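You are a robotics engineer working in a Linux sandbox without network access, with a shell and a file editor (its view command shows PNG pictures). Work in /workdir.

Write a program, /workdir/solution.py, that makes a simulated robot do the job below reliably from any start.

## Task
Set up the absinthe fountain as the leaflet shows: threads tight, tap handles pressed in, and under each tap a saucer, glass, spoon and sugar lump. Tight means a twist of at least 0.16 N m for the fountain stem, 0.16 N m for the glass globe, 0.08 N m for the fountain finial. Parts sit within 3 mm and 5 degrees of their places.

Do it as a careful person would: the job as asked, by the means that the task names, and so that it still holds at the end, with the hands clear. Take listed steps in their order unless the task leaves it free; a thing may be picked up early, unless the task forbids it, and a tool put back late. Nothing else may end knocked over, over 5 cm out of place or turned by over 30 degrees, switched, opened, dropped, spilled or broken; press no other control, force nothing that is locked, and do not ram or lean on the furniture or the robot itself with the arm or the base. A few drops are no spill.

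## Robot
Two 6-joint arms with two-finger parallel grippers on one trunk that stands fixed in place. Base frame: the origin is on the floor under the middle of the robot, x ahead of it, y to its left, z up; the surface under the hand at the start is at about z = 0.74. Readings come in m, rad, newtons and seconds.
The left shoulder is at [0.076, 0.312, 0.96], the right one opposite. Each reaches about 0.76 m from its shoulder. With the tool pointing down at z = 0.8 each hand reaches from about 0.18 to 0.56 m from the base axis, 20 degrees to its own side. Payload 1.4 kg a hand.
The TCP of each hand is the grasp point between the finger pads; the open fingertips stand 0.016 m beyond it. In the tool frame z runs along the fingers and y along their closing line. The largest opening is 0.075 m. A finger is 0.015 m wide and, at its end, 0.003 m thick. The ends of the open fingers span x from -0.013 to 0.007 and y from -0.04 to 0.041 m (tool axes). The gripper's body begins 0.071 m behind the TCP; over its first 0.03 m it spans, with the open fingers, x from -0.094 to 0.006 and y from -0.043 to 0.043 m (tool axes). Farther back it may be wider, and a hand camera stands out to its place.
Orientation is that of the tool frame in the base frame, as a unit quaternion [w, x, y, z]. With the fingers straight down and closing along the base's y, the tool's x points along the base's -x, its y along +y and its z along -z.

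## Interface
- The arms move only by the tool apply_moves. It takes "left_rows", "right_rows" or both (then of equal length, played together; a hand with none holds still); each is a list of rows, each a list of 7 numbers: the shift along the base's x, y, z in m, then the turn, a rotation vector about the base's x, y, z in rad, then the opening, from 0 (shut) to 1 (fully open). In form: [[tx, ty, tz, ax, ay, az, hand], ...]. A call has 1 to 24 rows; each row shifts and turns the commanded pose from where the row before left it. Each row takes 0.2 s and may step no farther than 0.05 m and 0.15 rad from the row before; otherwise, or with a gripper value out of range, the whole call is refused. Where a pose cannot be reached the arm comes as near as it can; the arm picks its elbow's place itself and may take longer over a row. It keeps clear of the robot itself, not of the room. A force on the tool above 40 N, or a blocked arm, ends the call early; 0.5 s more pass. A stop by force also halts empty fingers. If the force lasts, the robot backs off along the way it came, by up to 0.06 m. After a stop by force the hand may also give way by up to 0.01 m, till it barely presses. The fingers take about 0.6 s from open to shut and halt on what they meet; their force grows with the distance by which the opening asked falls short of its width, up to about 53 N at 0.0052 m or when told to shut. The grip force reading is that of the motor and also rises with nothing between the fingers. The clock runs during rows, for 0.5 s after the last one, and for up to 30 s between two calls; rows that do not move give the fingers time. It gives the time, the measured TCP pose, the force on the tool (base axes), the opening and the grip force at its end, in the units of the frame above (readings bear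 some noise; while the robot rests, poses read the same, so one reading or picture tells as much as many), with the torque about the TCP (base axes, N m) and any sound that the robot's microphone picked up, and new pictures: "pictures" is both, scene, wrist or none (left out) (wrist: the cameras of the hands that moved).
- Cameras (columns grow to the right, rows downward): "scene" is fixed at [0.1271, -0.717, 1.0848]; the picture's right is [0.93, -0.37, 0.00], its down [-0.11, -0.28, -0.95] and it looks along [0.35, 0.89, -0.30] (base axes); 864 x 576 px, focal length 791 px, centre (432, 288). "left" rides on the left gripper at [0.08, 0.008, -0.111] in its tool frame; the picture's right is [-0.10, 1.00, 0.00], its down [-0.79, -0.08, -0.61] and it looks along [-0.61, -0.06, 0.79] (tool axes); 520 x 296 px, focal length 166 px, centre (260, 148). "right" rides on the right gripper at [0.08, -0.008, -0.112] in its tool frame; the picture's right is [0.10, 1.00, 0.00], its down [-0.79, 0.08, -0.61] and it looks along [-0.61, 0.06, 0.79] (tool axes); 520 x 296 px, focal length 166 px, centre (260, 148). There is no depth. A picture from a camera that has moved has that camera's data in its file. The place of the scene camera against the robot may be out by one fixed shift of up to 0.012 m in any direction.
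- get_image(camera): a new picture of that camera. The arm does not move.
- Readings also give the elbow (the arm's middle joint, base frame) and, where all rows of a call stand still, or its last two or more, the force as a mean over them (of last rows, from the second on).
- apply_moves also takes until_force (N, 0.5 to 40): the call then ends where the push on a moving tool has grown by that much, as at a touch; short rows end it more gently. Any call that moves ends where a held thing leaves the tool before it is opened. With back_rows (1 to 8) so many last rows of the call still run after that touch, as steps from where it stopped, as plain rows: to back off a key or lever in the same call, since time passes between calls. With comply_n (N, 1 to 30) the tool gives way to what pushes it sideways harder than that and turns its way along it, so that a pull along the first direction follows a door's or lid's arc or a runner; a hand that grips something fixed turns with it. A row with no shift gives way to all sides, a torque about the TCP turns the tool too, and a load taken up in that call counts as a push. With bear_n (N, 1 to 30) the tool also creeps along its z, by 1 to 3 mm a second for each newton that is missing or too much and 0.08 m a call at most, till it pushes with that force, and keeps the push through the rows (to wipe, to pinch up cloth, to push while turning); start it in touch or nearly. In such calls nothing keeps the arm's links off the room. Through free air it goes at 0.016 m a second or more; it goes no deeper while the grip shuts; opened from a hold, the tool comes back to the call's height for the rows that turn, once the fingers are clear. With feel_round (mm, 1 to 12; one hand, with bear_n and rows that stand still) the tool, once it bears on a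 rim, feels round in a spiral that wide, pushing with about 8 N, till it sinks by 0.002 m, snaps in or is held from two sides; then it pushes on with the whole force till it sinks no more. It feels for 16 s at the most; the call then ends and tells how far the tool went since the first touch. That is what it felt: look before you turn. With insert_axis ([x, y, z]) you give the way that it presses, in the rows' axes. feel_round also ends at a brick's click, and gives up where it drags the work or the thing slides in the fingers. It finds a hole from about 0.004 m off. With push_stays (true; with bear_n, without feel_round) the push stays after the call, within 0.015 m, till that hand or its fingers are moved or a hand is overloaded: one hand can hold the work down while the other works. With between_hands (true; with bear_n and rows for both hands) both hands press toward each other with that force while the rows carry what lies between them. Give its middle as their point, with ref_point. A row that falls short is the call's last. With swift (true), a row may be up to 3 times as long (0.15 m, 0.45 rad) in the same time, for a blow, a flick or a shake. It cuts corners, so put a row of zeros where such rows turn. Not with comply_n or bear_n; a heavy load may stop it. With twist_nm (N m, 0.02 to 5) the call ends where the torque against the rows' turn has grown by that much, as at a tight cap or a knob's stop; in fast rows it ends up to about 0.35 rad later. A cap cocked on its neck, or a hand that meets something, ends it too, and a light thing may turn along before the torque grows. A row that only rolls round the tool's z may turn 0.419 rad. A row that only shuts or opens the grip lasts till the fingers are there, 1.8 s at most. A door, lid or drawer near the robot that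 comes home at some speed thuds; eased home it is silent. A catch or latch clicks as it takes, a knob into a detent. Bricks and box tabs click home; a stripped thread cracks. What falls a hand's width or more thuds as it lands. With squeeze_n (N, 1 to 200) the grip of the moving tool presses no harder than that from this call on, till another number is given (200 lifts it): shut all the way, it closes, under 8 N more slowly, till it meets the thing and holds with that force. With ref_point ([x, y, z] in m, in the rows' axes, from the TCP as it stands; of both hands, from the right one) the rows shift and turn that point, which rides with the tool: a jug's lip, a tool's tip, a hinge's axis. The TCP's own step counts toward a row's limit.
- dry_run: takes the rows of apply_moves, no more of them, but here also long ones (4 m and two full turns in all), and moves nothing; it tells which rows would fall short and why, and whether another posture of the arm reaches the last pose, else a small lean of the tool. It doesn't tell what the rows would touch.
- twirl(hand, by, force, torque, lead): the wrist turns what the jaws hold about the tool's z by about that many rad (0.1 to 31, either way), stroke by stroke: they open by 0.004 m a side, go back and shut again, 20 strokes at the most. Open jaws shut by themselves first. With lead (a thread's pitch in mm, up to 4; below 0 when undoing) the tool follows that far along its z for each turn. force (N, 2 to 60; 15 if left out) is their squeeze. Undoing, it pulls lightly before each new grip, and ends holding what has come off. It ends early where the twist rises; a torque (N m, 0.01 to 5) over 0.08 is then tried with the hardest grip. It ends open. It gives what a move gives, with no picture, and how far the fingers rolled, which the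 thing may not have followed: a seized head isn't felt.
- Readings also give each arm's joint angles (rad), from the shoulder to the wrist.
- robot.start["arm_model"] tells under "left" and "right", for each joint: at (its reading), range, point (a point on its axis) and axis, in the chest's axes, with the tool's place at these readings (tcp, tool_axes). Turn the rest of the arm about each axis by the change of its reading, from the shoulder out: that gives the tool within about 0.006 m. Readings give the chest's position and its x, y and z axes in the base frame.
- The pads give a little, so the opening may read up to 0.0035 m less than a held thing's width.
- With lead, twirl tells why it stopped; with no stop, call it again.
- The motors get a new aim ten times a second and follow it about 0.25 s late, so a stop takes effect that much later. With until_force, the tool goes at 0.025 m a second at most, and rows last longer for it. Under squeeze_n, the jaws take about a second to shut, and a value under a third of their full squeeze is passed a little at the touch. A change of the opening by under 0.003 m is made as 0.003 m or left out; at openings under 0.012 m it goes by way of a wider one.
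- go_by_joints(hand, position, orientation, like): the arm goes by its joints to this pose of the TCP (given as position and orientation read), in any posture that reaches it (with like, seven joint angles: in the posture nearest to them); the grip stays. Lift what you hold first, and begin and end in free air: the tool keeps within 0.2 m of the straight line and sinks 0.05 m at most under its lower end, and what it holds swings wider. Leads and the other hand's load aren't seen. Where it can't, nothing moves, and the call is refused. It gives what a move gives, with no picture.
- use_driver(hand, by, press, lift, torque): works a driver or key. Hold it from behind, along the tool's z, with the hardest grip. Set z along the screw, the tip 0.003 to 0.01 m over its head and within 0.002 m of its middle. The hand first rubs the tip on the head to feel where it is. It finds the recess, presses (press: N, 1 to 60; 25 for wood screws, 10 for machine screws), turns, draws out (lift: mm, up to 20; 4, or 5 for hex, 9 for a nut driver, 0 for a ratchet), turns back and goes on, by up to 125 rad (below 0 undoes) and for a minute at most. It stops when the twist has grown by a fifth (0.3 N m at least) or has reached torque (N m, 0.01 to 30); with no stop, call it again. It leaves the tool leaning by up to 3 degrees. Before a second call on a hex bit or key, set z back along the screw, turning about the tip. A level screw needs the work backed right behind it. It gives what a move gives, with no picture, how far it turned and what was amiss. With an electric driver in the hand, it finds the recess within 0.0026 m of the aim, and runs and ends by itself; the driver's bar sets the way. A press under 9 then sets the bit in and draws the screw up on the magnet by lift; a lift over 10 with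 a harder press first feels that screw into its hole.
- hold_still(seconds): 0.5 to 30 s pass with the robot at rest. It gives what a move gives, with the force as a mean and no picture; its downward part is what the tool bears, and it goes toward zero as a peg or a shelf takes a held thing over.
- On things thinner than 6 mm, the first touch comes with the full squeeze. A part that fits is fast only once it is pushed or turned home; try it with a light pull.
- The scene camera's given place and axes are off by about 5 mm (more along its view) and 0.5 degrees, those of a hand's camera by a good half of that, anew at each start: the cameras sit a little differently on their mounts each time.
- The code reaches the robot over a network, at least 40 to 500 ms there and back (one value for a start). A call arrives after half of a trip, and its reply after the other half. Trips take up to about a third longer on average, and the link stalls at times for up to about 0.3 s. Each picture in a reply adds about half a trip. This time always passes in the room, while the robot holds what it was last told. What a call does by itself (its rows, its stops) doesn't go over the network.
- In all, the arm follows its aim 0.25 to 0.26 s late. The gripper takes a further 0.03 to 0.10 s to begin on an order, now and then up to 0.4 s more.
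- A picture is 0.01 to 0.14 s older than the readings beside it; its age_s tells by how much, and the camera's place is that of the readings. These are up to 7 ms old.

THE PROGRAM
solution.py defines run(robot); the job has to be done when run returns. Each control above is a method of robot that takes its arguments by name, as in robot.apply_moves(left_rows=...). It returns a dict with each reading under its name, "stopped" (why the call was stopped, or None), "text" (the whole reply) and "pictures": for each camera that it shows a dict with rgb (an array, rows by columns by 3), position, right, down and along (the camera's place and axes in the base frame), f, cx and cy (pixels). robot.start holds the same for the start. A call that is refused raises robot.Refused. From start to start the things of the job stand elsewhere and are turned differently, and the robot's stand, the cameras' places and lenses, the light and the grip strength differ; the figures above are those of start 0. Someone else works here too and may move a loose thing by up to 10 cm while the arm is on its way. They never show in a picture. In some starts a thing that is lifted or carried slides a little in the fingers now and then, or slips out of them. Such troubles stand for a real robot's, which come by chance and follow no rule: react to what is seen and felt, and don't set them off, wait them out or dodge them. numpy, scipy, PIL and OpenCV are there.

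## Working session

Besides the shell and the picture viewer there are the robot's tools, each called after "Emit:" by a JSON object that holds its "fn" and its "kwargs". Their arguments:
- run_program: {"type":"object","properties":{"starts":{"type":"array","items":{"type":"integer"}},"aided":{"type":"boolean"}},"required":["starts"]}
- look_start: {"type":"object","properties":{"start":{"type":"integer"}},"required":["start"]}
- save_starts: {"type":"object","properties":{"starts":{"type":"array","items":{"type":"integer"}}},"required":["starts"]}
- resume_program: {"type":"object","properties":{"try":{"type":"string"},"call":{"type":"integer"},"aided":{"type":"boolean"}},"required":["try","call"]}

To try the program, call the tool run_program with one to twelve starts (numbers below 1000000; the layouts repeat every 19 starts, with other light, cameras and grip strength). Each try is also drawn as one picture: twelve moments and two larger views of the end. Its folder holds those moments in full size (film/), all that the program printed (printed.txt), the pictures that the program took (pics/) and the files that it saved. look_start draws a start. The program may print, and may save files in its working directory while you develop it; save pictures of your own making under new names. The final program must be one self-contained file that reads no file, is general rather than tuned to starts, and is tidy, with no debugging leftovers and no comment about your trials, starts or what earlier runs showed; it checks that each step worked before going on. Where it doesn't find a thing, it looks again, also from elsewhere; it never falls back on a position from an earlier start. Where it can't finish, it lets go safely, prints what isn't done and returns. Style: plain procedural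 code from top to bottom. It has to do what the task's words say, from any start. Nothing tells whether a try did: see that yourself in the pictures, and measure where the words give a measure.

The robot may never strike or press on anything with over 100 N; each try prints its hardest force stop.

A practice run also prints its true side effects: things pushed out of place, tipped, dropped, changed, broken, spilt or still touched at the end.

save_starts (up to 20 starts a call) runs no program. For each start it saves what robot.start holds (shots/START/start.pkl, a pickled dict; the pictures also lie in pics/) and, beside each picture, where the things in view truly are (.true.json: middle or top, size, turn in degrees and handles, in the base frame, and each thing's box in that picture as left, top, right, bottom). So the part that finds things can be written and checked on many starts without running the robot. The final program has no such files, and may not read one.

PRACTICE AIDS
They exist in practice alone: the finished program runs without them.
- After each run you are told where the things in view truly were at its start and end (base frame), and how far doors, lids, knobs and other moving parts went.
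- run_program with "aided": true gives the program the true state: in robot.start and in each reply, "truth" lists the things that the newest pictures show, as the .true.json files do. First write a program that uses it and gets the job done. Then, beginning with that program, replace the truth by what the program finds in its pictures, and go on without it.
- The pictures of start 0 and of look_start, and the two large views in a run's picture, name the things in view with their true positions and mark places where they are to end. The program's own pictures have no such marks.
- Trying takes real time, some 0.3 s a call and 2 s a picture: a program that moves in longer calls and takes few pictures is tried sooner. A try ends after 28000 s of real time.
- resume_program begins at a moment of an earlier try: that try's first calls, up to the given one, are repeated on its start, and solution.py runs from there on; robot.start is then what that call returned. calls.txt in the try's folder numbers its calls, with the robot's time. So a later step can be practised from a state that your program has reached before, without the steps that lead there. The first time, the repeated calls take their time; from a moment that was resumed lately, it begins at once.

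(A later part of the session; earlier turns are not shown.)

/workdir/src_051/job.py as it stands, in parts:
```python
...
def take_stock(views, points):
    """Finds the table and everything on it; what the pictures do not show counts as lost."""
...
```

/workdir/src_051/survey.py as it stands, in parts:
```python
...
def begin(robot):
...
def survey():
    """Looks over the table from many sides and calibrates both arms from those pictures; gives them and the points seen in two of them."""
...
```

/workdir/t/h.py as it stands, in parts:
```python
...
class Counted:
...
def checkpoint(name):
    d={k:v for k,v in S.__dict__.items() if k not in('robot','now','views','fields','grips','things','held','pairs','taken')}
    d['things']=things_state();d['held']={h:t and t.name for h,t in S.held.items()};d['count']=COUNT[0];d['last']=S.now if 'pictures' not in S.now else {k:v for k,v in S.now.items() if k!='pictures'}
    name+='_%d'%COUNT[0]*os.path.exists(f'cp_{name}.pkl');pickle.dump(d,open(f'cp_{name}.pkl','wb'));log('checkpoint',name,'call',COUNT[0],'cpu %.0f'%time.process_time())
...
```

```bash
cd /workdir; ls; cat src/job.py
```

```text
final_051.py
log.txt
pics
runs
shots
solution.py
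src
src_040
src_042
src_043
src_044
src_047
src_048
src_049
src_050
src_051
src_bak38
src_bak39
start0
t
STEPS = [("stem", "plinth", at(z=20)), ("bar", "stem", at(z=210)), ("washer", "bar", at(z=18.4)), ("globe", "bar", at(z=21.4)),
         ("handle 1", "bar", at(86, 0, 8.7)), ("handle 2", "bar", at(-86, 0, 8.7)), ("guard", "globe", at(z=20.5)),
         ("finial", "lid", at(z=28)), ("lid", "globe", at(z=132.4)),
         ("saucer 1", "plinth", at(118, 0, 15)), ("saucer 2", "plinth", at(-118, 0, 15)),
         ("glass 1", "saucer 1", at(z=4.5)), ("glass 2", "saucer 2", at(z=4.5)),
         ("spoon 1", "glass 1", at(z=126, turn=(0, 0, 90))), ("spoon 2", "glass 2", at(z=126, turn=(0, 0, 90))),
         ("sugar 1", "spoon 1", at(z=2)), ("sugar 2", "spoon 2", at(z=2))]
STOCK = ["plinth", "leaflet", "saucer 1", "saucer 2", "holder", "bar", "bar stand", "rack", "washer", "washer stand", "lid", "stem", "dish",
         "finial", "handle 1", "handle 2", "spoon 1", "spoon 2", "globe", "glass 1", "glass 2", "guard", "sugar 1", "sugar 2"]
BEARING_REACH = 0.505


def take_stock(views, points):
    """Finds the table and everything on it; what the pictures do not show counts as lost."""
    S.table, S.things = pose(p=TABLE_Z * EZ), {}
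    find_table(views)
    for name in STOCK:
        kind, low, high = name.rstrip(" 12"), -TABLE_HALF - 0.02, TABLE_HALF + 0.02
        if kind == "sugar" and not S.things["dish"].lost:
            low, high = carry(inv(S.table), middle(S.things["dish"]))[:2] + np.array([[-0.03], [0.03]])
        result = search(kind, views, low, high)
        thing = add_thing(name, SHAPES[kind], result.place if result else S.table)
        thing.lost = thing.absent = not result or result.score < 0.15
        thing.misses = 4 * thing.lost
        log("  stock", name, "%.2f" % (result.score if result else 0), carry(inv(S.table), middle(thing)) * 1000)  # dev
        if kind == "leaflet":
            thing.pose = square_leaflet(thing.pose, points, views).place
            log("  leaflet", dpose(result.place, thing.pose))  # dev
        if kind in ("plinth", "dish"):
            level_table(views)
    S.fields.clear()
    add_thing("room", SURROUNDINGS, S.table)
    plinth = S.things["plinth"]
    plinth.pose = min(like_places(plinth.shape, plinth.pose), key=lambda place: place[1, 0])


def span(points):
    """How far points lie from the nearer shoulder, seen from above."""
    return np.hypot(points[..., 0] - 0.06, np.abs(points[..., 1]) - 0.3)


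def aside(thing, goal=None, away=None, lean=0.0):
    """Free spots for a thing, the likeliest first: on its way to a goal, or away from a point that is to be cleared."""
    spots = free_spots(thing, lean)
    cost = 4 * norm(spots[:, :3, 3] - middle(thing), axis=1) + 2 * (spots[:, 2, 2] < 0.9) + rng.exponential(0.3, len(spots))
    cost += 10 * (norm(spots[:, :2, 3] - S.things["plinth"].pose[:2, 3], axis=1) < 0.25)
    if thing.kind == "lid":
        cost += 10 * ramp(np.abs(span(spots[:, :3, 3]) - 0.38), 0.05, 0.12)
    if goal:
        cost += np.minimum(promise(thing, spots, {hand: hold_costs(hand, thing, goal) for hand in HANDS}), 8)
    if away is not None:
        cost += 10 * (norm(spots[:, :2, 3] - away[:2], axis=1) < 0.22)
    if thing.hand:
        T = spots[:, None] @ like_places(thing.shape, np.eye(4)) @ inv(thing.in_hand)
        low = over_table(thing.hand, T.reshape(-1, 4, 4), np.full(T[..., 0, 0].size, thing.grip.opening)).reshape(T.shape[:2]) < 0
        cost += 20 * ((solve(thing.hand, T)[1] < 0.05) | low).all(1)
    else:
        here = site(thing.shape, thing.pose, count=36)
        cost += np.minimum(promise(thing, spots, {hand: hold_costs(hand, thing, here) for hand in HANDS}), 30)
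    spots = list(spots[np.argsort(cost)[:25]])
    if thing.kind in ("spoon", "washer", "bar") and thing.home is not None and norm(thing.home[:3, 3] - thing.pose[:3, 3]) > 0.1:
        spots.insert(0, thing.home)
    return [spot_site(thing, spot) for spot in spots]


def spot_for(thing, goal=None):
    """A spot at which a held thing can be put down with the grip as it is, and the way there."""
    spots = (spot for lean in (0.0, 0.3, 0.6, 0.9) for spot in aside(thing, goal, lean=lean) if landing(thing, spot))
    for spot in islice(spots, 8):
        way = approach(thing, spot)
        if way:
            log("===== aside", thing.name, way.place[:3, 3] * 1000)  # dev
            return spot, way
    raise Trouble(f"there is no spot to put the {thing.name} down")


def blocker_of(thing):
    """The loose part without which the hands get at a thing best, or None."""
    here, gains = site(thing.shape, thing.pose, count=36), {}
    near = [t for t in S.things.values() if t.kind in HOLDS and t is not thing and not t.parent and norm(middle(t) - middle(thing)) < 0.22]
    for each in near:
        each.absent = True
        gains[each.name] = sum(np.exp(-hold_costs(hand, thing, here)[0] / 3).sum() for hand in HANDS) * (1 + middle(each)[2] - middle(thing)[2])
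        each.absent = False
    return max((each for each in near if gains[each.name]), key=lambda each: gains[each.name], default=None)


def fetch(thing, goal, first=None):
    """Picks a thing up, or first another that is named, lies on it or is in the way; gives the spot that this is to be carried to, if not to the goal."""
    burden = max((t for t in S.things.values() if thing in family(t)[1:]), key=lambda t: len(family(t)), default=first)
    move, thing.pose = None, shifted(thing.pose, max(-height_over_table(thing), 0) * up())
    for count in () if burden else (3600, 3600, 9000 if thing.shape.folds else 3600):
        grips_of(thing, count)
        move = plan_move(thing, goal) or move
        if move and (move.site is goal or move.onward):
            break
        del S.grips[thing.name, thing.kind], thing.onward[:]
    if move is None:
        blocker = burden or blocker_of(thing)
        moves = (plan_move(blocker, spot, 0) for spot in aside(blocker, away=middle(thing))[:3]) if blocker else ()
        move = next(filter(None, moves), None)
        if move is None:
            S.grips.clear()
            lose(thing, "cannot be gripped")
        thing = blocker
    log("=====", thing.name, told(move), "final" if move.site is goal else "stop")  # dev
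    pick(thing, move)
    thing.onward = thing.onward + move.onward
    return None if move.site is goal else move.site


def check_seat(thing, views, leeway):
    """Makes sure by sight that a thing sits at its place, on its own seat and in the whole."""
    parent, how = thing.parent, FITTINGS[thing.kind]
    aside_by, above, turned = inspect(thing, views)
    thing.off = (parent.off + aside_by) * bool(how.drop or not how.feels)
    faults = [norm(aside_by) / (0.002 if how.drop else 0.0025), norm(thing.off) / 0.0026, abs(above) / 0.003, turned / how.turn]
    worst = 0 if how.thread else faults[-1] if thing.fast else max(faults)
    if worst > leeway or how.push and not thing.fast:
        thing.parent, thing.done, thing.faults = parent if thing.fast else None, False, thing.faults + 1
        thing.lead = thing.lead - (aside_by + parent.off / 2) / 2 * bool(how.drop and norm(aside_by) < 0.005)
        raise Trouble(f"the {thing.name} sits off its place")
    shift_thing(thing, shifted(parent.pose @ thing.seat, aside_by))
    thing.done, thing.amiss = True, worst > 1.65


def recover(thing, parent, seat):
    """Looks for whatever has been lost; a thing that was lost near its seat is first looked for on it."""
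    near = norm(horizontal(thing.pose[:3, 3] - (parent.pose @ seat)[:3, 3])) < 0.04
    if thing.lost and near and not (thing.sought or thing.parent or family(parent)[-1].lost):
        thing.parent, thing.seat, thing.pose = parent, seat, parent.pose @ seat
        thing.sought, thing.lost, thing.absent = True, False, False
        inspect(thing, [])
        thing.sought, thing.faults = False, thing.faults + 3
    for each in list(S.things.values()):
        needed = each is thing or each in family(parent)
        if each.lost or each.absent and needed:
            relocate(each)
        if each.absent and needed:
            raise Impasse(f"the {each.name} cannot be found")


def advance(thing, parent, seat, plan):
    """Takes the next step that brings a thing onto its seat."""
    held, how, hands = S.held["left"] or S.held["right"], FITTINGS[thing.kind], []
    for hand in HANDS if plan.upset else ():
        get_clear(hand)
    plan.upset = False
    recover(thing, parent, seat)
    if thing.parent and how.push and thing.fast:
        hands = straighten(thing)
    if thing.parent is None:
        goal = seat_site(thing, parent, inv(parent.pose) @ shifted(parent.pose @ seat, thing.lead - parent.off / 2))
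        too_far = parent.kind == "lid" and span(parent.pose[:3, 3]) > BEARING_REACH and plan.troubles < 4
        if held is None:
            plan.stop = fetch(thing, goal, parent if too_far else None)
            return
        way = approach(held, plan.stop or goal) if (plan.stop or held is thing and not too_far) and held.grip.faults < 3 else None
        if way is None:
            (plan.stop, way), held.grip.faults = spot_for(held, goal if held is thing else None), 0
        try:
            if plan.stop:
                put_down(held, way)
                return
            hands = mount(thing, parent, way)
        except Trouble:
            held.grip.faults += 1
            S.failures += [way.place @ inv(held.in_hand)] * (held.grip.faults > 1)
            lift_off(held, way)
            raise
        thing.parent, thing.seat = parent, seat
        if not how.thread:
            rest = min(like_places(thing.shape, parent.pose @ seat), key=lambda place: norm(place - thing.pose))
            thing.pose = shifted(rest, horizontal(thing.pose[:3, 3] - rest[:3, 3]))
    if how.thread and not thing.fast:
        checkpoint(thing.name + "_started")  # dev
        hands = tighten(thing)
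    if thing.kind == "finial":
        thing.done, parent.kind, parent.shape = True, "crowned lid", SHAPES["crowned lid"]
        del S.things[thing.name]
    else:
        check_seat(thing, [look(hand) for hand in hands], 1 + 0.07 * thing.faults)


def install(name, parent_name, seat):
    thing, parent, plan = S.things[name], S.things[parent_name], Bag(stop=None, upset=False, troubles=0)
    for _ in range(40):
        try:
            advance(thing, parent, seat, plan)
        except MISHAPS as trouble:
            log("TROUBLE", trouble if isinstance(trouble, Trouble) else traceback.format_exc())  # dev
            plan.upset, plan.troubles = True, plan.troubles + 1
            if plan.troubles > 10:
                raise
            print(f"Trying the {name} again: {trouble}.")
        if thing.done:
            checkpoint(name.replace(" ", ""))  # dev
            return
    raise Trouble(f"the {name} could not be brought to its place")


def undone():
    return [step for step in STEPS if step[0] in S.things and not S.things[step[0]].done]


def review():
    """Looks the taps and the place settings over once more; a part that has been shifted counts as not done."""
    for names in (["handle 1", "handle 2"], *([f"{kind} {number}" for kind in ("saucer", "glass", "spoon", "sugar")] for number in "12")):
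        things = [S.things[name] for name in names]
        try:
            views = find_bar(S.things["bar"]) if things[0].fast else glance(middle(things[1]) + 0.03 * up(), 4, skip=names)
            for thing in things:
                check_seat(thing, views, FITTINGS[thing.kind].leeway + 0.07 * thing.faults)
        except Trouble as trouble:
            log("REVIEW", trouble)  # dev
            print(f"To be put right: {trouble}.")
            for thing in things:
                thing.done &= not family(thing)[-1].lost


def leave():
    """Puts down what the hands still hold, and takes them clear of the work."""
    for hand in HANDS:
        try:
            if S.held[hand]:
                put_down(S.held[hand], spot_for(S.held[hand])[1])
        except MISHAPS:
            let_down(hand)
    for hand in HANDS:
        try:
            get_clear(hand)
            park(hand)
        except MISHAPS as trouble:
            print(f"The {hand} hand is not at rest: {trouble}.")


def run(robot):
    begin(robot)
    try:
        take_stock(*survey())
        for _ in range(5):
            while undone():
                install(*undone()[0])
            review()
            if not undone():
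                break
    except (Impasse, *MISHAPS) as trouble:
        print(f"Stopped: {trouble}.")
    leave()
    missing = [step[0] for step in (undone() if "plinth" in S.things else STEPS)] + [t.name for t in S.things.values() if t.done and t.amiss]
    print("Not done: " + ", ".join(missing) + "." if missing else "The fountain is set up.")
```

```bash
cd /workdir; cat t/x30.py; cat t/h.py; cat runs/051_start96/printed.txt | head -120
```

```text
def run(robot):
    begin(robot)
    take_stock(*survey())
    checkpoint("stock")
import pickle,time,traceback
np.set_printoptions(precision=1,suppress=True,linewidth=220)
START=int(os.getcwd().split('start')[-1].split('_')[0]) if 'start' in os.getcwd() else 0
LOGF=open('log.txt','a');CALLS=[];COUNT=[0];KEPT=[]
def log(*a): print('%5.0f'%S.now['clock'],*a,file=LOGF,flush=True)
class Counted:
    def __init__(s,r): s.r=r;s.start=r.start;s.Refused=r.Refused
    def __getattr__(s,n):
        def f(**k):
            out=getattr(s.r,n)(**k);COUNT[0]+=1;remember(out)
            CALLS.append((COUNT[0],n,k,{a:b for a,b in out.items() if a not in('pictures','arm_model','text')},{h:S.aim[h].copy() for h in HANDS}))
            extra=[l for l in out['text'].split('\n') if l and not l.startswith(('left_','right_','clock','chest','left joints allow','right joints allow','stops so far','head pan'))]
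            if extra and n!='get_image': log('   #%d'%COUNT[0],n,' | '.join(extra)[:260])
            return out
        return f
def load_state(point):
    d=pickle.load(open(point,'rb'));things=d.pop('things');held=d.pop('held');COUNT[0]=d.pop('count');d.pop('last');S.__dict__.update(d);S.things={}
    for n,t in things.items(): add_thing(n,SURROUNDINGS if n=='room' else SHAPES[t['kind']],t['pose']).__dict__.update(t)
    for t in S.things.values(): t.parent=S.things.get(t.parent)
    S.held={h:S.things.get(n) for h,n in held.items()}
def restore(robot,point=None):
    begin(Counted(robot))
    if point:
        load_state(point);return
    d=pickle.load(open(f'/workdir/runs/{"006" if START<12 else "008"}_start{START}/survey.pkl','rb'))
    S.offset,S.flex,S.mount=d['offset'],d['flex'],d['mount'];S.things={}
    S.table,P=pickle.load(open(f'/workdir/t/found{START}.pkl','rb'))
    for n,p in P.items(): add_thing(n,SHAPES[n.rstrip(' 12')],p)
    add_thing('room',SURROUNDINGS,S.table)
    pl=S.things['plinth']
    if pl.pose[1,0]>0: pl.pose=pl.pose@at(turn=(0,0,180))
def things_state():
    return {n:{k:(v.name if k=='parent' and v else v) for k,v in t.__dict__.items() if k not in('shape','onward')} for n,t in S.things.items() if n=='room' or t.kind in SHAPES}
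def checkpoint(name):
    d={k:v for k,v in S.__dict__.items() if k not in('robot','now','views','fields','grips','things','held','pairs','taken')}
    d['things']=things_state();d['held']={h:t and t.name for h,t in S.held.items()};d['count']=COUNT[0];d['last']=S.now if 'pictures' not in S.now else {k:v for k,v in S.now.items() if k!='pictures'}
    name+='_%d'%COUNT[0]*os.path.exists(f'cp_{name}.pkl');pickle.dump(d,open(f'cp_{name}.pkl','wb'));log('checkpoint',name,'call',COUNT[0],'cpu %.0f'%time.process_time())
SHOTS=[]
def shot(v,items,X,r,label='',skip=()):
    z=unit(X-v.pose[:3,3]);x=unit(np.cross(z,EZ));T=pose(np.stack([x,np.cross(z,x),z],1),X);xs=np.linspace(-r,r,320);ys=xs[30:290];eye=v.pose[:3,3]
    u=np.float32(project(v,carry(T,np.stack([*np.meshgrid(xs,ys),np.zeros((len(ys),len(xs)))],-1)))[0]);im=cv2.remap(v.rgb,u[...,0],u[...,1],cv2.INTER_CUBIC)
    for form,place in items:
        e=edges_in(v,form,place,screens_before(v,carry(place,form.centre),form.size,skip),most=150);d=e.points-eye;L=carry(inv(T),eye+d*(((X-eye)@z)/(d@z))[:,None])
        for a,b,_ in L: cv2.circle(im,(int((a-xs[0])/(xs[1]-xs[0])*16),int((b-ys[0])/(xs[1]-xs[0])*16)),11,(0,255,0),-1,cv2.LINE_AA,4)
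    os.makedirs('ov',exist_ok=True);cv2.putText(im,'%d %s'%(len(SHOTS),label),(3,14),0,.45,(255,255,0),1);cv2.imwrite('ov/%03d.jpg'%len(SHOTS),im[...,::-1]);SHOTS.append(label)
def note(what,thing,r,views):
    k=len(SHOTS);os.makedirs('fits',exist_ok=True)
    for v,f in list(zip(views,r.frames))[-2 if what in('align','inspect') else -1:]: shot(v,[(r.form,f@r.place)],carry(f@r.place,r.form.centre),r.form.size*1.15+.006,what+' '+thing.name,r.skip)
    for v in views:
        if not hasattr(v,'saved'): v.saved=len(KEPT);KEPT.append(1);pickle.dump({a:(cv2.imencode('.png',b)[1] if a in('rgb','mask') else b) for a,b in v.__dict__.items()},open('fits/v%03d.pkl'%v.saved,'wb'))
    pickle.dump(dict(what=what,name=thing.name,start=r.start,place=r.place,prior=r.prior,hand=r.hand,views=[v.saved for v in views],things=things_state(),table=S.table),open('fits/f%03d.pkl'%k,'wb'))
    log('  [%d]'%k,what,thing.name,dpose(r.start,r.place),'sup',(r.each*100).astype(int),r.counts.astype(int))
def dpose(A,B):
    return ('d%s r%s'%((B[:3,3]-A[:3,3])*1000,np.degrees(rotvec(B[:3,:3]@A[:3,:3].T)))).replace('  ',' ').replace('[ ','[')
def felt(hand):
    return 'F%s M%s gap %.1f grip %.0f'%(np.array(S.now.get(hand+'_mean force',S.now[hand+'_force'])),S.now[hand+'_moment'],gap(hand)*1000,S.now[hand+'_grip_force'])
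def told(m):
    p=lambda w:np.degrees(np.arcsin(-(w.place@m.grip.frame)[2,2]))
    return '%s c%.1f at %s w%.0f/%.0f p%.0f/%.0f to %s'%(m.hand,m.cost,m.grip.contact*1000,m.grip.width*1000,m.grip.opening*1000,p(m.start),p(m.end),m.end.place[:3,3]*1000)
whole=run;WATCH=[]
def watch():
    r=S.robot.get_image(camera='scene');p=dict(r['pictures']['scene']);p['rgb']=cv2.imencode('.jpg',np.asarray(p['rgb'],np.uint8),[cv2.IMWRITE_JPEG_QUALITY,95])[1];os.makedirs('watch',exist_ok=True)
    pickle.dump(dict(picture=p,truth=r.get('truth'),clock=S.now['clock'],q={h:joints(h) for h in HANDS},gaps={h:gap(h) for h in HANDS},table=S.table,things={n:{k:v for k,v in t.items() if k not in('planned','grip')} for n,t in things_state().items()}),open('watch/%03d.pkl'%len(WATCH),'wb'));WATCH.append(1)
def run(robot):
    try: main(robot)
    except Exception: log(traceback.format_exc());print(traceback.format_exc()[-150:])
    log('end cpu %.0f'%time.process_time());pickle.dump(CALLS,open('calls.pkl','wb'))
def truth_now():
    S.now=r=S.robot.apply_moves(left_rows=[[0,0,0,0,0,0,min(1,S.gap['left']/MAX_GAP)]],right_rows=[[0,0,0,0,0,0,min(1,S.gap['right']/MAX_GAP)]],pictures='both');return r.get('truth',[])
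def tr(*names):
    r=S.robot.apply_moves(left_rows=[[0,0,0,0,0,0,S.gap['left']/MAX_GAP]],pictures='scene');S.now=r
    return ' '.join('%s %s %s/%s'%(t['name'].split()[-1],np.rint(np.array(t['centre'])*1000).astype(int),t.get('yaw'),t.get('tilt')) for t in r.get('truth',[]) if t['name'].split()[-1] in names)
_relocate=relocate;LOST=[0,14]
def relocate(thing):
    LOST[0]+=1
    if time.process_time()>1000 or LOST[0]>LOST[1]: raise RuntimeError('cpu')
    _relocate(thing)
TRUE={}
def remember(out):
    for t in out.get('truth') or []:
        k=t['name'].split()[-1];L=TRUE.setdefault(k,[]);c=np.array(t['centre'])
        L[:]=[u for u in L if k in('saucer','glass','spoon','lump','handle') and norm(np.array(u['centre'])-c)>.011]+[t]
def true_of(thing):
    L=TRUE.get({'sugar':'lump','crowned lid':'lid'}.get(thing.kind,thing.kind),[])
    if not L or 'plinth' not in TRUE: return None,None
    shift=np.array(TRUE['plinth'][0]['centre'])-middle(S.things['plinth']);t=min(L,key=lambda t:norm(np.array(t['centre'])-shift-middle(thing)));c=np.array(t['centre'][:2])
    if thing.kind=='spoon': y=rad(t['yaw']);u=np.array([np.cos(y),np.sin(y)]);c=c+.0319*u*np.sign(u[0])
    return c,t
_check_seat=check_seat
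def check_seat(thing,*a):
    parent=thing.parent
    try: return _check_seat(thing,*a)
    finally:
        c,t=true_of(thing);p,_=true_of(parent)
        if c is not None and p is not None:
            o,pl=true_of(S.things['plinth']);y=rad(pl['yaw']);ax=np.array([np.cos(y),np.sin(y)]);ax*=-np.sign(ax[1]);n=thing.name[-1]
            nom=o+ax*({'handle':.086}.get(thing.kind,.118))*{'1':1,'2':-1}.get(n,0)
            log('  TRUE',thing.name,'par',(c-(nom if thing.kind in('saucer','handle') else p))*1000,'nom',(c-nom)*1000,'z %.0f yaw %.0f tilt %s'%((t['centre'][2]-pl['centre'][2])*1000,(t.get('yaw',0)-pl['yaw']+45)%90-45,t.get('tilt')))
Trying the finial again: the lid is not where it was.
Trying the finial again: the lid is not where it was.
Trying the finial again: the lid is not where it was.
Trying the finial again: the lid is not where it was.
Trying the finial again: the finial lies otherwise than was thought.
Trying the glass 2 again: the glass 2 is not where it was.
Trying the glass 2 again: the glass 2 sits off its place.
Trying the glass 2 again: the glass 2 sits off its place.
Trying the sugar 1 again: a pose is out of the right arm's reach.
Trying the sugar 1 again: the sugar 1 is not where it was.
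Trying the sugar 1 again: the right arm was held up: stopped in row 2 (right hand): the force on the tool passed its limit at 40 N (the readings are from after the stop); the commanded pose is now the measured one.
Trying the sugar 1 again: the sugar 1 is not where it was.
Trying the sugar 1 again: the right arm was held up: fell short.
Stopped: the sugar 1 could not be brought to its place.
Not done: sugar 1, sugar 2.
```

```bash
cd /workdir; cat > t/x30.py <<'E'
def main(robot):
    begin(Counted(robot))
    take_stock(*survey())
    checkpoint("stock")
E
python3 t/mk.py h.py x30.py; cat src/grip.py
```

```text
def across(low, high, width, cost=0.0):
    """A hold across a round part's axis, between two heights."""
    return (0, 0, low), (0, 0, high), EY, width, cost


HOLDS = {
    "stem": [across(29, 50, 18.2, 0.3), across(80, 100, 30.4), across(105, 150, 22, 0.5), across(155, 183, 17), across(204, 206, 28.8)],
    "bar": [((0, 0, 10), (0, 0, 12), (np.sin(a), np.cos(a), 0), 35.6, 0.0) for a in rad([-35, -20, 0, 20, 35])]
           + [((28, 0, 9.2), (45, 0, 9.2), (0, np.cos(a), np.sin(a)), 9.8, 1.5) for a in rad([-55, -30, 0, 30, 55, 90])],
    "washer": [across(1.5, 1.5, 31.8)],
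    "globe": [across(1, 4, 50), across(133, 138, 65.6)],
    "handle": [((0, y, 20), (0, y, 28), EX, 22.8, 0.0) for y in (-2, 2)] + [((0, 0, 26), (0, 0, 29), EY, 5.4, 0.0), ((0, 0, 2), (0, 0, 8), EX, 9, 2.0)],
    "guard": [across(106, 110, 13.4), across(106, 110, 13.4), across(60, 90, 5.8, 0.3)],
    "lid": [across(33, 34, 4.4)],
    "crowned lid": [across(44, 47, 21.6)],
    "finial": [across(16, 19, 21.6), across(16, 19, 21.6), ((0, 0, 16.5), (0, 0, 16.5), EZ, 33, 2.0)],
    "saucer": [((0, 46, 14.5), (0, 48, 15.9), (0, -0.575, 0.818), 3.0, 0.0)],
    "glass": [across(84, 105, 62), across(84, 105, 62), across(116, 121, 67, 2.0)],
    "spoon": [((-62, 0, 1), (-50, 0, 1), EY, 10.2, 0.0), ((-22, 0, 1), (-14, 0, 1), EY, 42, 0.5)],
    "sugar": [((0, 0, 9), (0, 0, 12), EY, 15.6, 0.0)],
}
SPARES = {"saucer": (3.3, 4), "guard": (4, 6), "lid": (4, 6), "sugar": (4, 6)}
PAD = np.array([(x, 0, z) for z in (16, 13, 10, 7, 4, 0, -4, -9, -15, -22, -29) for x in np.linspace(6, -9 - 0.7 * (16 - z), 7)]) / 1000
CORNER_BALLS = [0, 4, 47, 53, 54, 58, 101, 107, -1]


def grips_of(thing, count=3600):
    """Many ways to hold a kind of thing: tool poses in its frame, with widths, openings and costs.

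    For a flat thing some of them skim the plane that it lies on with a corner of the fingertips.
    """
    kind = thing.kind
    if (thing.name, kind) not in S.grips:
        choice = rng.integers(len(HOLDS[kind]), size=count)
        low, high, closing, width, cost = (np.array(column, float)[choice] for column in zip(*HOLDS[kind]))
        contact, closing = (low + rng.uniform(size=(count, 1)) * (high - low)) / 1000, unit(closing) * rng.choice([-1, 1], (count, 1))
        R = tool_frame(np.cross(closing, rng.normal(size=(count, 3))), closing)
        depth = rng.choice([0.0145, 0.013, 0.012, 0.01, 0.008, 0.005, 0.001, -0.003], count)
        aside = np.where(rng.uniform(size=count) < 0.35, rng.uniform(0.0, 0.003, count), 0.25 * depth - 0.005)
        skims, slope = (kind in ("washer", "spoon")) & (R[:, 2, 2] < -0.7) & (rng.uniform(size=count) < 0.4), R[:, 2, 0]
        aside[skims] = (-0.0015 - 0.006 * np.clip(slope / 0.15, -1, 1))[skims]
        depth[skims] = 0.016 + (contact[:, 2] - 0.0004 - slope * aside + np.minimum(0.006 * slope, -0.009 * slope))[skims] / R[skims, 2, 2]
        frames = pose(R, contact - R[..., 0] * aside[:, None] - R[..., 2] * depth[:, None])
        width, spare = width / 1000, rng.choice(SPARES.get(kind, (3.5, 5, 7, 7, 11)), count) / 1000

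        def room(points):
            return pieces_distance(thing.shape.pieces, carry(frames, points).reshape(-1, 3)).reshape(count, -1)

        bite = room(np.concatenate([PAD + np.outer(side * width / 2, EY)[:, None] for side in (-1, 1)], 1)).min(1)
        width, opening = width - 2 * bite, np.minimum(width - 2 * bite + 2 * spare, MAX_GAP)
        free = (room(hand_balls("left", opening)) - HAND_RADII).min(1)
        kept = (np.abs(bite) < (0.003 if kind in ("stem", "glass") else 0.0012)) & (free > (0.001 if kind in SPARES else 0.003))
        cost = cost + 4 * ramp(depth, 0.007, 0.016) ** 3 + 0.3 * ramp(depth, 0.002, -0.004) + 0.8 * ramp(free, 0.009, 0.003) + (0.5 + 300 * aside) * (aside > 0)
        cost += 1.5 * (kind == "bar") * (width > 0.03) * ramp(R[:, 2, 2], -0.7, -0.45)
        S.grips[thing.name, kind] = Bag(frames=frames[kept], contact=contact[kept], width=width[kept], opening=opening[kept],
                                        cost=cost[kept], skims=skims[kept])
    return S.grips[thing.name, kind]


def lies_flat(thing):
    return carry(inv(S.table), middle(thing))[2] < 0.004


def grip_number(grips, k):
    return Bag(frame=grips.frames[k], contact=grips.contact[k], width=grips.width[k], opening=grips.opening[k], number=k, faults=0)


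def like_places(form, place, count=24):
    """The places at which a thing looks the same as at this one."""
    count = form.folds or count
    return place @ pose(axis_turn(2, np.arange(count) * 2 * np.pi / count))


def site(form, place, entry=None, skip=(), turn=0.0, slack=((0, 0),), push=0.0, count=24):
    """Where a thing is or is to go.

    It comes straight down from the height of the entry, may touch the things in skip and has then to be turned clockwise or pushed.
    Slack lists the tilts and heights at which it may be let go.
    """
    choices = [(shifted(like, lift * up()) @ turn_about(form.centre, tilt * EX), lift, 6 * abs(tilt) + 100 * lift)
               for (tilt, lift), like in product(slack, like_places(form, place, count))]
    places, lifts, costs = map(np.array, zip(*choices))
    checks = [pose(p=np.outer((entry or 0.02) - lifts, up()))]
    checks += [np.broadcast_to(turn_about(place[:3, 3], -turn * up()), places.shape)] * (turn > 0)
    return Bag(origin=place[:3, 3], places=places, costs=costs, checks=checks, entry=entry, skip=skip, turn=turn, push=push)


def strain(form, places, contact, closing):
    """The cost of the turning load that a thing's weight puts on a grip."""
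    moment = 9.81 * form.mass * np.cross(form.weight_at - contact, places[..., 2, :3])
    twisting = np.abs((moment * closing).sum(-1))
    return 5 * twisting + 25 * np.maximum(twisting - 0.12, 0) + 2 * norm(moment, axis=-1)


def posture_cost(q, reach):
    return 1.5 * ramp(reach, 0.25, 0) ** 2 + 0.15 * (q[..., 4] - np.pi / 2) ** 2 + 0.08 * q[..., 5] ** 2


def over_table(hand, T, openings):
    """A quick measure of how far the hand keeps off the table's top."""
    corners = carry(inv(S.table) @ T, hand_balls(hand, openings)[:, CORNER_BALLS])
    return (np.maximum(corners[..., 2], corners[..., 1] - TABLE_HALF[1]) - HAND_RADII[CORNER_BALLS]).min(1)


def hold_table(hand, thing, where, grips, allowed, most=1200):
    """The cost of holding a thing at each of a site's places with each of the grips."""
    costs = np.full((len(where.places), len(grips.cost)), np.inf)
    T = where.places[:, None] @ grips.frames[allowed]
    q, reach = solve(hand, T)
    p, g = np.nonzero(reach > 0)
    T, q, reach, g = T[p, g], q[p, g], reach[p, g], allowed[g]
    for check in where.checks:
        reach = np.minimum(reach, solve(hand, check[p] @ T)[1])
    cost = where.costs[p] + grips.cost[g] / 2 + strain(thing.shape, where.places[p], grips.contact[g], grips.frames[g, :3, 1])
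    for failed in S.failures:
        cost = cost + 2 * ramp(norm((T - failed)[:, :3] * (1, 1, 1, 5), axis=(1, 2)), 0.7, 0.2)
    if thing.kind == "sugar":
        cost = cost + 2 * ramp(carry(T, S.mount[hand][:3, 3])[:, 2] - where.origin[2], 0, -0.05)
    if where.push:
        torque = where.push * jacobian(hand, q, where.origin)[:, 5]
        told = told_joints(hand, q, torque)
        reach, cost = np.minimum(reach, within_limits(told)), cost + 0.6 * norm(torque[:, 3:], axis=1)
    kept = np.nonzero((over_table(hand, T, grips.opening[g]) > 0) & (reach > 0))[0]
    kept = kept[np.argsort((cost + posture_cost(q, reach))[kept] + rng.exponential(1.0, len(kept)))[:3 * most]]
    for some in np.split(kept, range(most // 2, len(kept), most // 2)):
        if len(some) and np.isfinite(costs).sum() < most / 4:
            spare = np.minimum(reach[some], laden_room(hand, q[some], thing.shape, where.places[p[some]], MAX_LAG if where.entry else MAX_LIFT_LAG))
            room = clearance(hand, q[some], grips.opening[g[some]], (thing.name,), load=None, partner=False)
            if thing.shape.size < 0.06:
                room = np.minimum(room, clearance(hand, q[some], grips.width[g[some]], (thing.name,), load=None, partner=False))
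            total = cost[some] + posture_cost(q[some], spare) + 2 * ramp(room, 0.008, 0) ** 3
            if where.push:
                total += 4 * (1 + 2 * thing.faults) * ramp(trunk_room(hand, arm_balls(hand, told[some], 0.02)), 0.008, -0.025)
            costs[p[some], g[some]] = np.where((room > 0) & (spare > 0), total, np.inf)
    return costs


def hold_costs(hand, thing, where, allowed=None, most=1200):
    """For each grip of a thing, the least cost of holding it so at a site, and at which of the site's places."""
    grips = grips_of(thing)
    allowed = np.arange(len(grips.cost)) if allowed is None else allowed
    costs = hold_table(hand, thing, where, grips, allowed[lies_flat(thing) | ~grips.skims[allowed]], most)
    return costs.min(0), where.places[costs.argmin(0)]


def passage(hand, thing, place, grip, where):
    """How the empty hand gets to a thing at a place, and how the thing gets away from there; or None."""
    T, kept = place @ grip.frame, (thing.pose, thing.in_hand, S.held[hand])
    thing.pose, S.held[hand] = place, None
    empty = way_out(hand, T, grip.opening)
    thing.in_hand, S.held[hand] = inv(grip.frame), thing
    loaded = None
    if empty and where.entry is None:
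        loaded = way_out(hand, T, grip.width, True, where.skip)
    elif empty:
        rise = where.entry - (place[:3, 3] - where.origin) @ up()
        shifts = np.outer(np.linspace(0, rise, int(rise / 0.008) + 2)[1:], up())
        turned = [turn_about(place[:3, 3], -share * where.turn * up()) @ shifted(T, shifts[0]) for share in (0.3, 0.6, 1)]
        q, reach = solve(hand, np.concatenate([shifted(T, shifts), turned]))
        room = min(clearance(hand, q, grip.width, load=None, partner=False).min(),
                   clearance(hand, q, grip.width, where.skip, partner=False).min())
        loaded = Bag(shifts=shifts, cost=posture_cost(q, reach).max() / 2 + 2 * ramp(room, 0.005, 0) ** 2) if reach.min() > 0 and room > 0.0005 else None
    thing.pose, thing.in_hand, S.held[hand] = kept
    return Bag(place=place, in_hand=inv(grip.frame), origin=where.origin, empty=empty.shifts, loaded=loaded.shifts, cost=empty.cost + loaded.cost) if loaded else None


def best_move(hand, thing, here, source, there, target, tries=14):
    """The best grip that works at two sites, given the hold costs of both."""
    grips, total, best = grips_of(thing), source[0] + target[0], None
    for _ in range(tries):
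        k = total.argmin()
        if total[k] >= (best.cost - 1.2 if best else np.inf):
            break
        grip = grip_number(grips, k)
        start = passage(hand, thing, source[1][k], grip, here)
        end = start and passage(hand, thing, target[1][k], grip, there)
        if end and (not best or total[k] + start.cost + end.cost < best.cost):
            best = Bag(hand=hand, grip=grip, start=start, end=end, site=there, onward=[], cost=total[k] + start.cost + end.cost)
        total = total + 0.5 * (norm(source[1][:, :3] @ grips.frames - source[1][k, :3] @ grip.frame, axis=(1, 2)) < 0.25)
        total[k] = np.inf
    return best


def direct_move(thing, here, there, targets):
    """The best move of a thing between two sites by either hand, given the hold costs at the second; or None."""
    moves = [best_move(hand, thing, here, hold_costs(hand, thing, here, np.nonzero(np.isfinite(target[0]))[0]), there, target)
             for hand, target in targets.items()]
    return min(filter(None, moves), key=lambda move: move.cost, default=None)


def free_spots(thing, lean=0.0, count=5000):
    """Places on the table, or in a recess of the plinth, where a thing could be put down, if need be leaning by an angle."""
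    form, plinth = thing.shape, S.things["plinth"]
    steady = 1 if thing.kind == "handle" and lean < 0.5 else 2 if thing.hand or thing.pose[2, 2] < 0.9 else form.usual
    rests = [pose(axis_turn(1, tilt)) @ rest for rest in form.rests[:steady] for tilt in (-lean, lean)]
    rests = np.array([pose(p=-carry(rest, form.links[:, 0])[:, 2].min() * EZ) @ rest for rest in rests])
    x, y = (rng.uniform(-1, 1, (count, 2)) * TABLE_HALF).T
    places = on_table(x, y, rng.uniform(-np.pi, np.pi, count), rests[rng.integers(len(rests), size=count)])
    points = carry(places, form.skin[::len(form.skin) // 50 + 1])
    local = carry(inv(S.table), points)
    inside = ((np.abs(local[..., :2]) < TABLE_HALF - 0.025).all(-1) | (local[..., 2] > 0.012)).all(1) & (local[..., 0].max(1) < TABLE_HALF[0] - 0.04)
    places = places[inside][room_for(points[inside], 0.0, (thing.name, "room")) > 0.015][:1200]
    places = places[room_for(carry(places, form.sparse), 0.0, (thing.name, "room")) > 0.015] if len(places) else places
    recesses = [plinth.pose @ at(x, 0, 15) for x in (-118, 118) if thing.kind in ("globe", "stem", "glass", "guard", "crowned lid")]
    return np.array([r for r in recesses if room_for(carry(r, form.skin), 0.0, (thing.name, "room", "plinth")) > 0.015] + list(places[:1000]))


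def spot_site(thing, spot):
    return site(thing.shape, spot, 0.03, ("room", "plinth"), slack=[(0, 0), (0, 0.003), (0, 0.007)][:3 if thing.hand else 1])


def likely_grips(costs, count=60):
    return np.argsort(costs + rng.exponential(0.5, len(costs)))[:min(count, np.isfinite(costs).sum())]


def promise(thing, spots, holds, draws=50):
    """A quick guess at the cost of holding a thing at each of many spots with a grip that also works at another site."""
    grips, result = grips_of(thing), np.full(len(spots), np.inf)
    spins = like_places(thing.shape, np.eye(4))
    for hand, (costs, _) in holds.items():
        if np.isfinite(costs).any():
            g = rng.choice(likely_grips(costs), (len(spots), draws))
            T = spots[:, None] @ spins[rng.integers(len(spins), size=g.shape)] @ grips.frames[g]
            q, reach = solve(hand, T)
            s, d = np.nonzero(reach > 0.05)
            cost = costs[g[s, d]] + posture_cost(q[s, d], reach[s, d]) + grips.cost[g[s, d]] / 2
            np.minimum.at(result, s, np.where(over_table(hand, T[s, d], grips.opening[g[s, d]]) > 0, cost, np.inf))
    return result


def link(thing, there, holds):
    """The hand that holds a thing best both at a site and at the one of the hold costs, with that cost and its hold costs there."""
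    held = {hand: hold_costs(hand, thing, there, likely_grips(costs), 40) for hand, (costs, _) in holds.items()}
    hand = min(held, key=lambda hand: (held[hand][0] + holds[hand][0]).min())
    return Bag(hand=hand, held=held[hand], cost=(held[hand][0] + holds[hand][0]).min())


def tipping_move(handle, here, sources, spots):
    """A move that lets a handle go half rolled over, so that it tips flat and can be taken by its edges; or None."""
    spots = pose(p=0.011 * up()) @ spots @ pose(axis_turn(2, rng.choice([-0.7, 0.7], len(spots))))
    for spot in spots[np.argsort(promise(handle, spots, sources) + 4 * norm(spots[:, :3, 3] - handle.pose[:3, 3], axis=1))[:12]]:
        there = spot_site(handle, spot)
        first = link(handle, there, sources)
        move = best_move(first.hand, handle, here, sources[first.hand], there, first.held, 6)
        if move:
            return move
    return None


def plan_move(thing, goal, depth=1):
    """The next move that brings a thing to its goal: straight there, or to a free spot from which it gets on better."""
    engaged = norm(thing.pose[:3, 3] - goal.origin) < 0.015
    here = site(thing.shape, thing.pose, goal.entry if engaged else None, goal.skip if engaged else (), count=36)
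    targets = {hand: hold_costs(hand, thing, goal) for hand in HANDS}
    moves = [direct_move(thing, here, goal, targets)]
    for meant in thing.onward[-1:]:
        source, target = (hold_costs(meant.hand, thing, where, np.array([meant.grip.number])) for where in (here, goal))
        moves.append(best_move(meant.hand, thing, here, source, goal, target))
    best = min(filter(None, moves), key=lambda move: move.cost, default=None)
    limit = best.cost if best else np.inf
    if limit < 7 + 3 * len(thing.onward):
        return best
    sources, spots = {hand: hold_costs(hand, thing, here) for hand in HANDS}, free_spots(thing)
    for hand, source in sources.items():
        move = best_move(hand, thing, here, source, goal, hold_costs(hand, thing, goal, np.nonzero(np.isfinite(source[0]))[0]), 8)
        if move and move.cost < limit:
            best, limit = move, move.cost
    ahead, stops = promise(thing, spots, targets), []
    guesses = promise(thing, spots, sources) + ahead
    for k in np.argsort(guesses + rng.exponential(0.7, len(spots)))[:min(np.isfinite(guesses).sum(), 60)]:
        there = spot_site(thing, spots[k])
        first = link(thing, there, sources)
        last = link(thing, there, targets) if first.cost < np.inf else first
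        stops += [(first.cost + last.cost, there, first, last)] * bool(last.cost < np.inf)
        if len(stops) == 16:
            break
    for cost, there, first, last in sorted(stops, key=lambda stop: stop[0]):
        move = max(first.cost, last.cost) + 2.5 < limit and best_move(first.hand, thing, here, sources[first.hand], there, first.held, 6)
        onward = move and best_move(last.hand, thing, there, last.held, goal, targets[last.hand], 6)
        total = np.hypot(move.cost, onward.cost) + 2 if onward else np.inf
        if total < limit:
            best, limit, move.onward = move, total, [onward]
    if best is None and depth and any(np.isfinite(costs).any() for costs, _ in sources.values()):
        cost = ahead + 2 * (spots[:, 2, 2] < 0.9) + 4 * norm(spots[:, :3, 3] - thing.pose[:3, 3], axis=1)
        for spot in spots[np.argsort(cost + rng.exponential(0.5, len(spots)))[:4]]:
            best = best or plan_move(thing, spot_site(thing, spot), 0)
        if thing.kind == "handle":
            best = best or tipping_move(thing, here, sources, spots)
    return best


def landing(thing, where):
    """How a held thing gets to a site with the grip as it is, or None."""
    grip = thing.grip
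    grip.frame = inv(thing.in_hand)
    single = Bag(frames=grip.frame[None], contact=grip.contact[None], width=np.array([grip.width]), opening=np.array([grip.opening]), cost=np.zeros(1))
    costs, best = hold_table(thing.hand, thing, where, single, np.arange(1))[:, 0], None
    for k in np.argsort(costs)[:8]:
        way = costs[k] < (best.cost - 0.3 if best else np.inf) and passage(thing.hand, thing, where.places[k], grip, where)
        if way and (not best or way.cost + costs[k] < best.cost):
            best, way.cost = way, way.cost + costs[k]
    return best


def turning_grip(thing, push):
    """The hand, the grip and the start of the best long clockwise stroke round a standing thing."""
    grips, step, best = grips_of(thing), rad(10), None
    some = np.nonzero((grips.width > 0.02) & (grips.opening > grips.width + 0.007))[0]
    some = some[np.argsort(grips.cost[some] + rng.exponential(0.5, len(some)))[:90]]
    places = thing.pose @ pose(axis_turn(2, -step * np.arange(36)))
    for hand in HANDS:
        q, reach = solve(hand, places[:, None] @ grips.frames[some])
        torque = push * jacobian(hand, q, thing.pose[:3, 3])[..., 5, :]
        good = (np.minimum(reach, 0.05 + within_limits(told_joints(hand, q, torque))) > 0.08) & (np.abs(q - np.roll(q, 1, 0)).max(-1) < 0.45)
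        if good.any():
            openings = np.broadcast_to(grips.opening[some], good.shape)[good]
            good[good] = clearance(hand, q[good], openings, (thing.name,), partner=False) > 0.003
        runs = np.cumprod([np.roll(good, -k, 0) for k in range(18)], 0)
        effort = (runs * [np.roll(posture_cost(q, reach) + 0.6 * norm(torque[..., 3:], axis=-1), -k, 0) for k in range(18)]).max(0)
        costs = 60 / (runs.sum(0) + 0.1) + grips.cost[some] + effort
        for start, k in zip(*np.unravel_index(np.argsort(costs, None)[:12], costs.shape)):
            grip, count = grip_number(grips, some[k]), runs[:, start, k].sum()
            way = count > 3 and costs[start, k] < (best.cost if best else np.inf) and way_out(hand, places[start] @ grip.frame, grip.opening)
            if way and (not best or costs[start, k] + way.cost < best.cost):
                best = Bag(hand=hand, grip=grip, place=places[start], empty=way.shifts, angles=step * np.arange(count), cost=costs[start, k] + way.cost)
    if best is None:
        raise Trouble(f"no hand can turn the {thing.name}")
    return best
```

Emit:
{"fn": "run_program", "kwargs": {"starts": [96]}}

```text
start 96: the program ran to its end; ended at 144 s after 94 calls; force stops 0; side effects: none; picture: runs/052_start96/film.png
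truly, at the start (base frame, m): marble plinth middle [0.492, 0.233, 0.756], turned -90.0 degrees; tap bar middle [0.341, 0.214, 0.777], turned -90.0 degrees; rubber washer middle [0.346, 0.426, 0.757], turned -81.0 degrees; ice guard middle [0.595, -0.063, 0.796], turned 95.0 degrees; fountain lid middle [0.482, -0.031, 0.758], turned -32.0 degrees; bistro saucer middle [0.348, 0.733, 0.75], turned 97.0 degrees; absinthe glass middle [0.642, 0.68, 0.802], turned 104.0 degrees; absinthe spoon middle [0.471, 0.603, 0.753], turned 177.0 degrees; sugar lump middle [0.459, -0.26, 0.752], turned -135.0 degrees; bistro saucer middle [0.499, 0.732, 0.75], turned 138.0 degrees; absinthe glass middle [0.655, 0.778, 0.802], turned -13.0 degrees; absinthe spoon middle [0.468, 0.523, 0.753], turned 177.0 degrees; sugar lump middle [0.442, -0.29, 0.752], turned -105.0 degrees; fountain stem middle [0.649, 0.481, 0.76], turned -57.0 degrees; glass globe middle [0.7, -0.074, 0.81], turned -86.0 degrees; fountain finial middle [0.419, -0.176, 0.751], turned -164.0 degrees
truly, at the end (base frame, m): marble plinth middle [0.492, 0.233, 0.756], turned -90.0 degrees; tap bar middle [0.341, 0.214, 0.777], turned -90.0 degrees; rubber washer middle [0.346, 0.426, 0.757], turned -81.0 degrees; ice guard middle [0.595, -0.063, 0.796], turned 95.0 degrees; fountain lid middle [0.482, -0.031, 0.758], turned -32.0 degrees; bistro saucer middle [0.348, 0.733, 0.75], turned 97.0 degrees; absinthe glass middle [0.642, 0.68, 0.802], turned 104.0 degrees; absinthe spoon middle [0.471, 0.603, 0.753], turned 177.0 degrees; sugar lump middle [0.459, -0.26, 0.752], turned -135.0 degrees; bistro saucer middle [0.499, 0.732, 0.75], turned 138.0 degrees; absinthe glass middle [0.655, 0.778, 0.802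], turned -13.0 degrees; absinthe spoon middle [0.468, 0.523, 0.753], turned 177.0 degrees; sugar lump middle [0.442, -0.29, 0.752], turned -105.0 degrees; fountain stem middle [0.649, 0.481, 0.76], turned -57.0 degrees; glass globe middle [0.7, -0.074, 0.81], turned -86.0 degrees; fountain finial middle [0.419, -0.176, 0.751], turned -164.0 degrees
```

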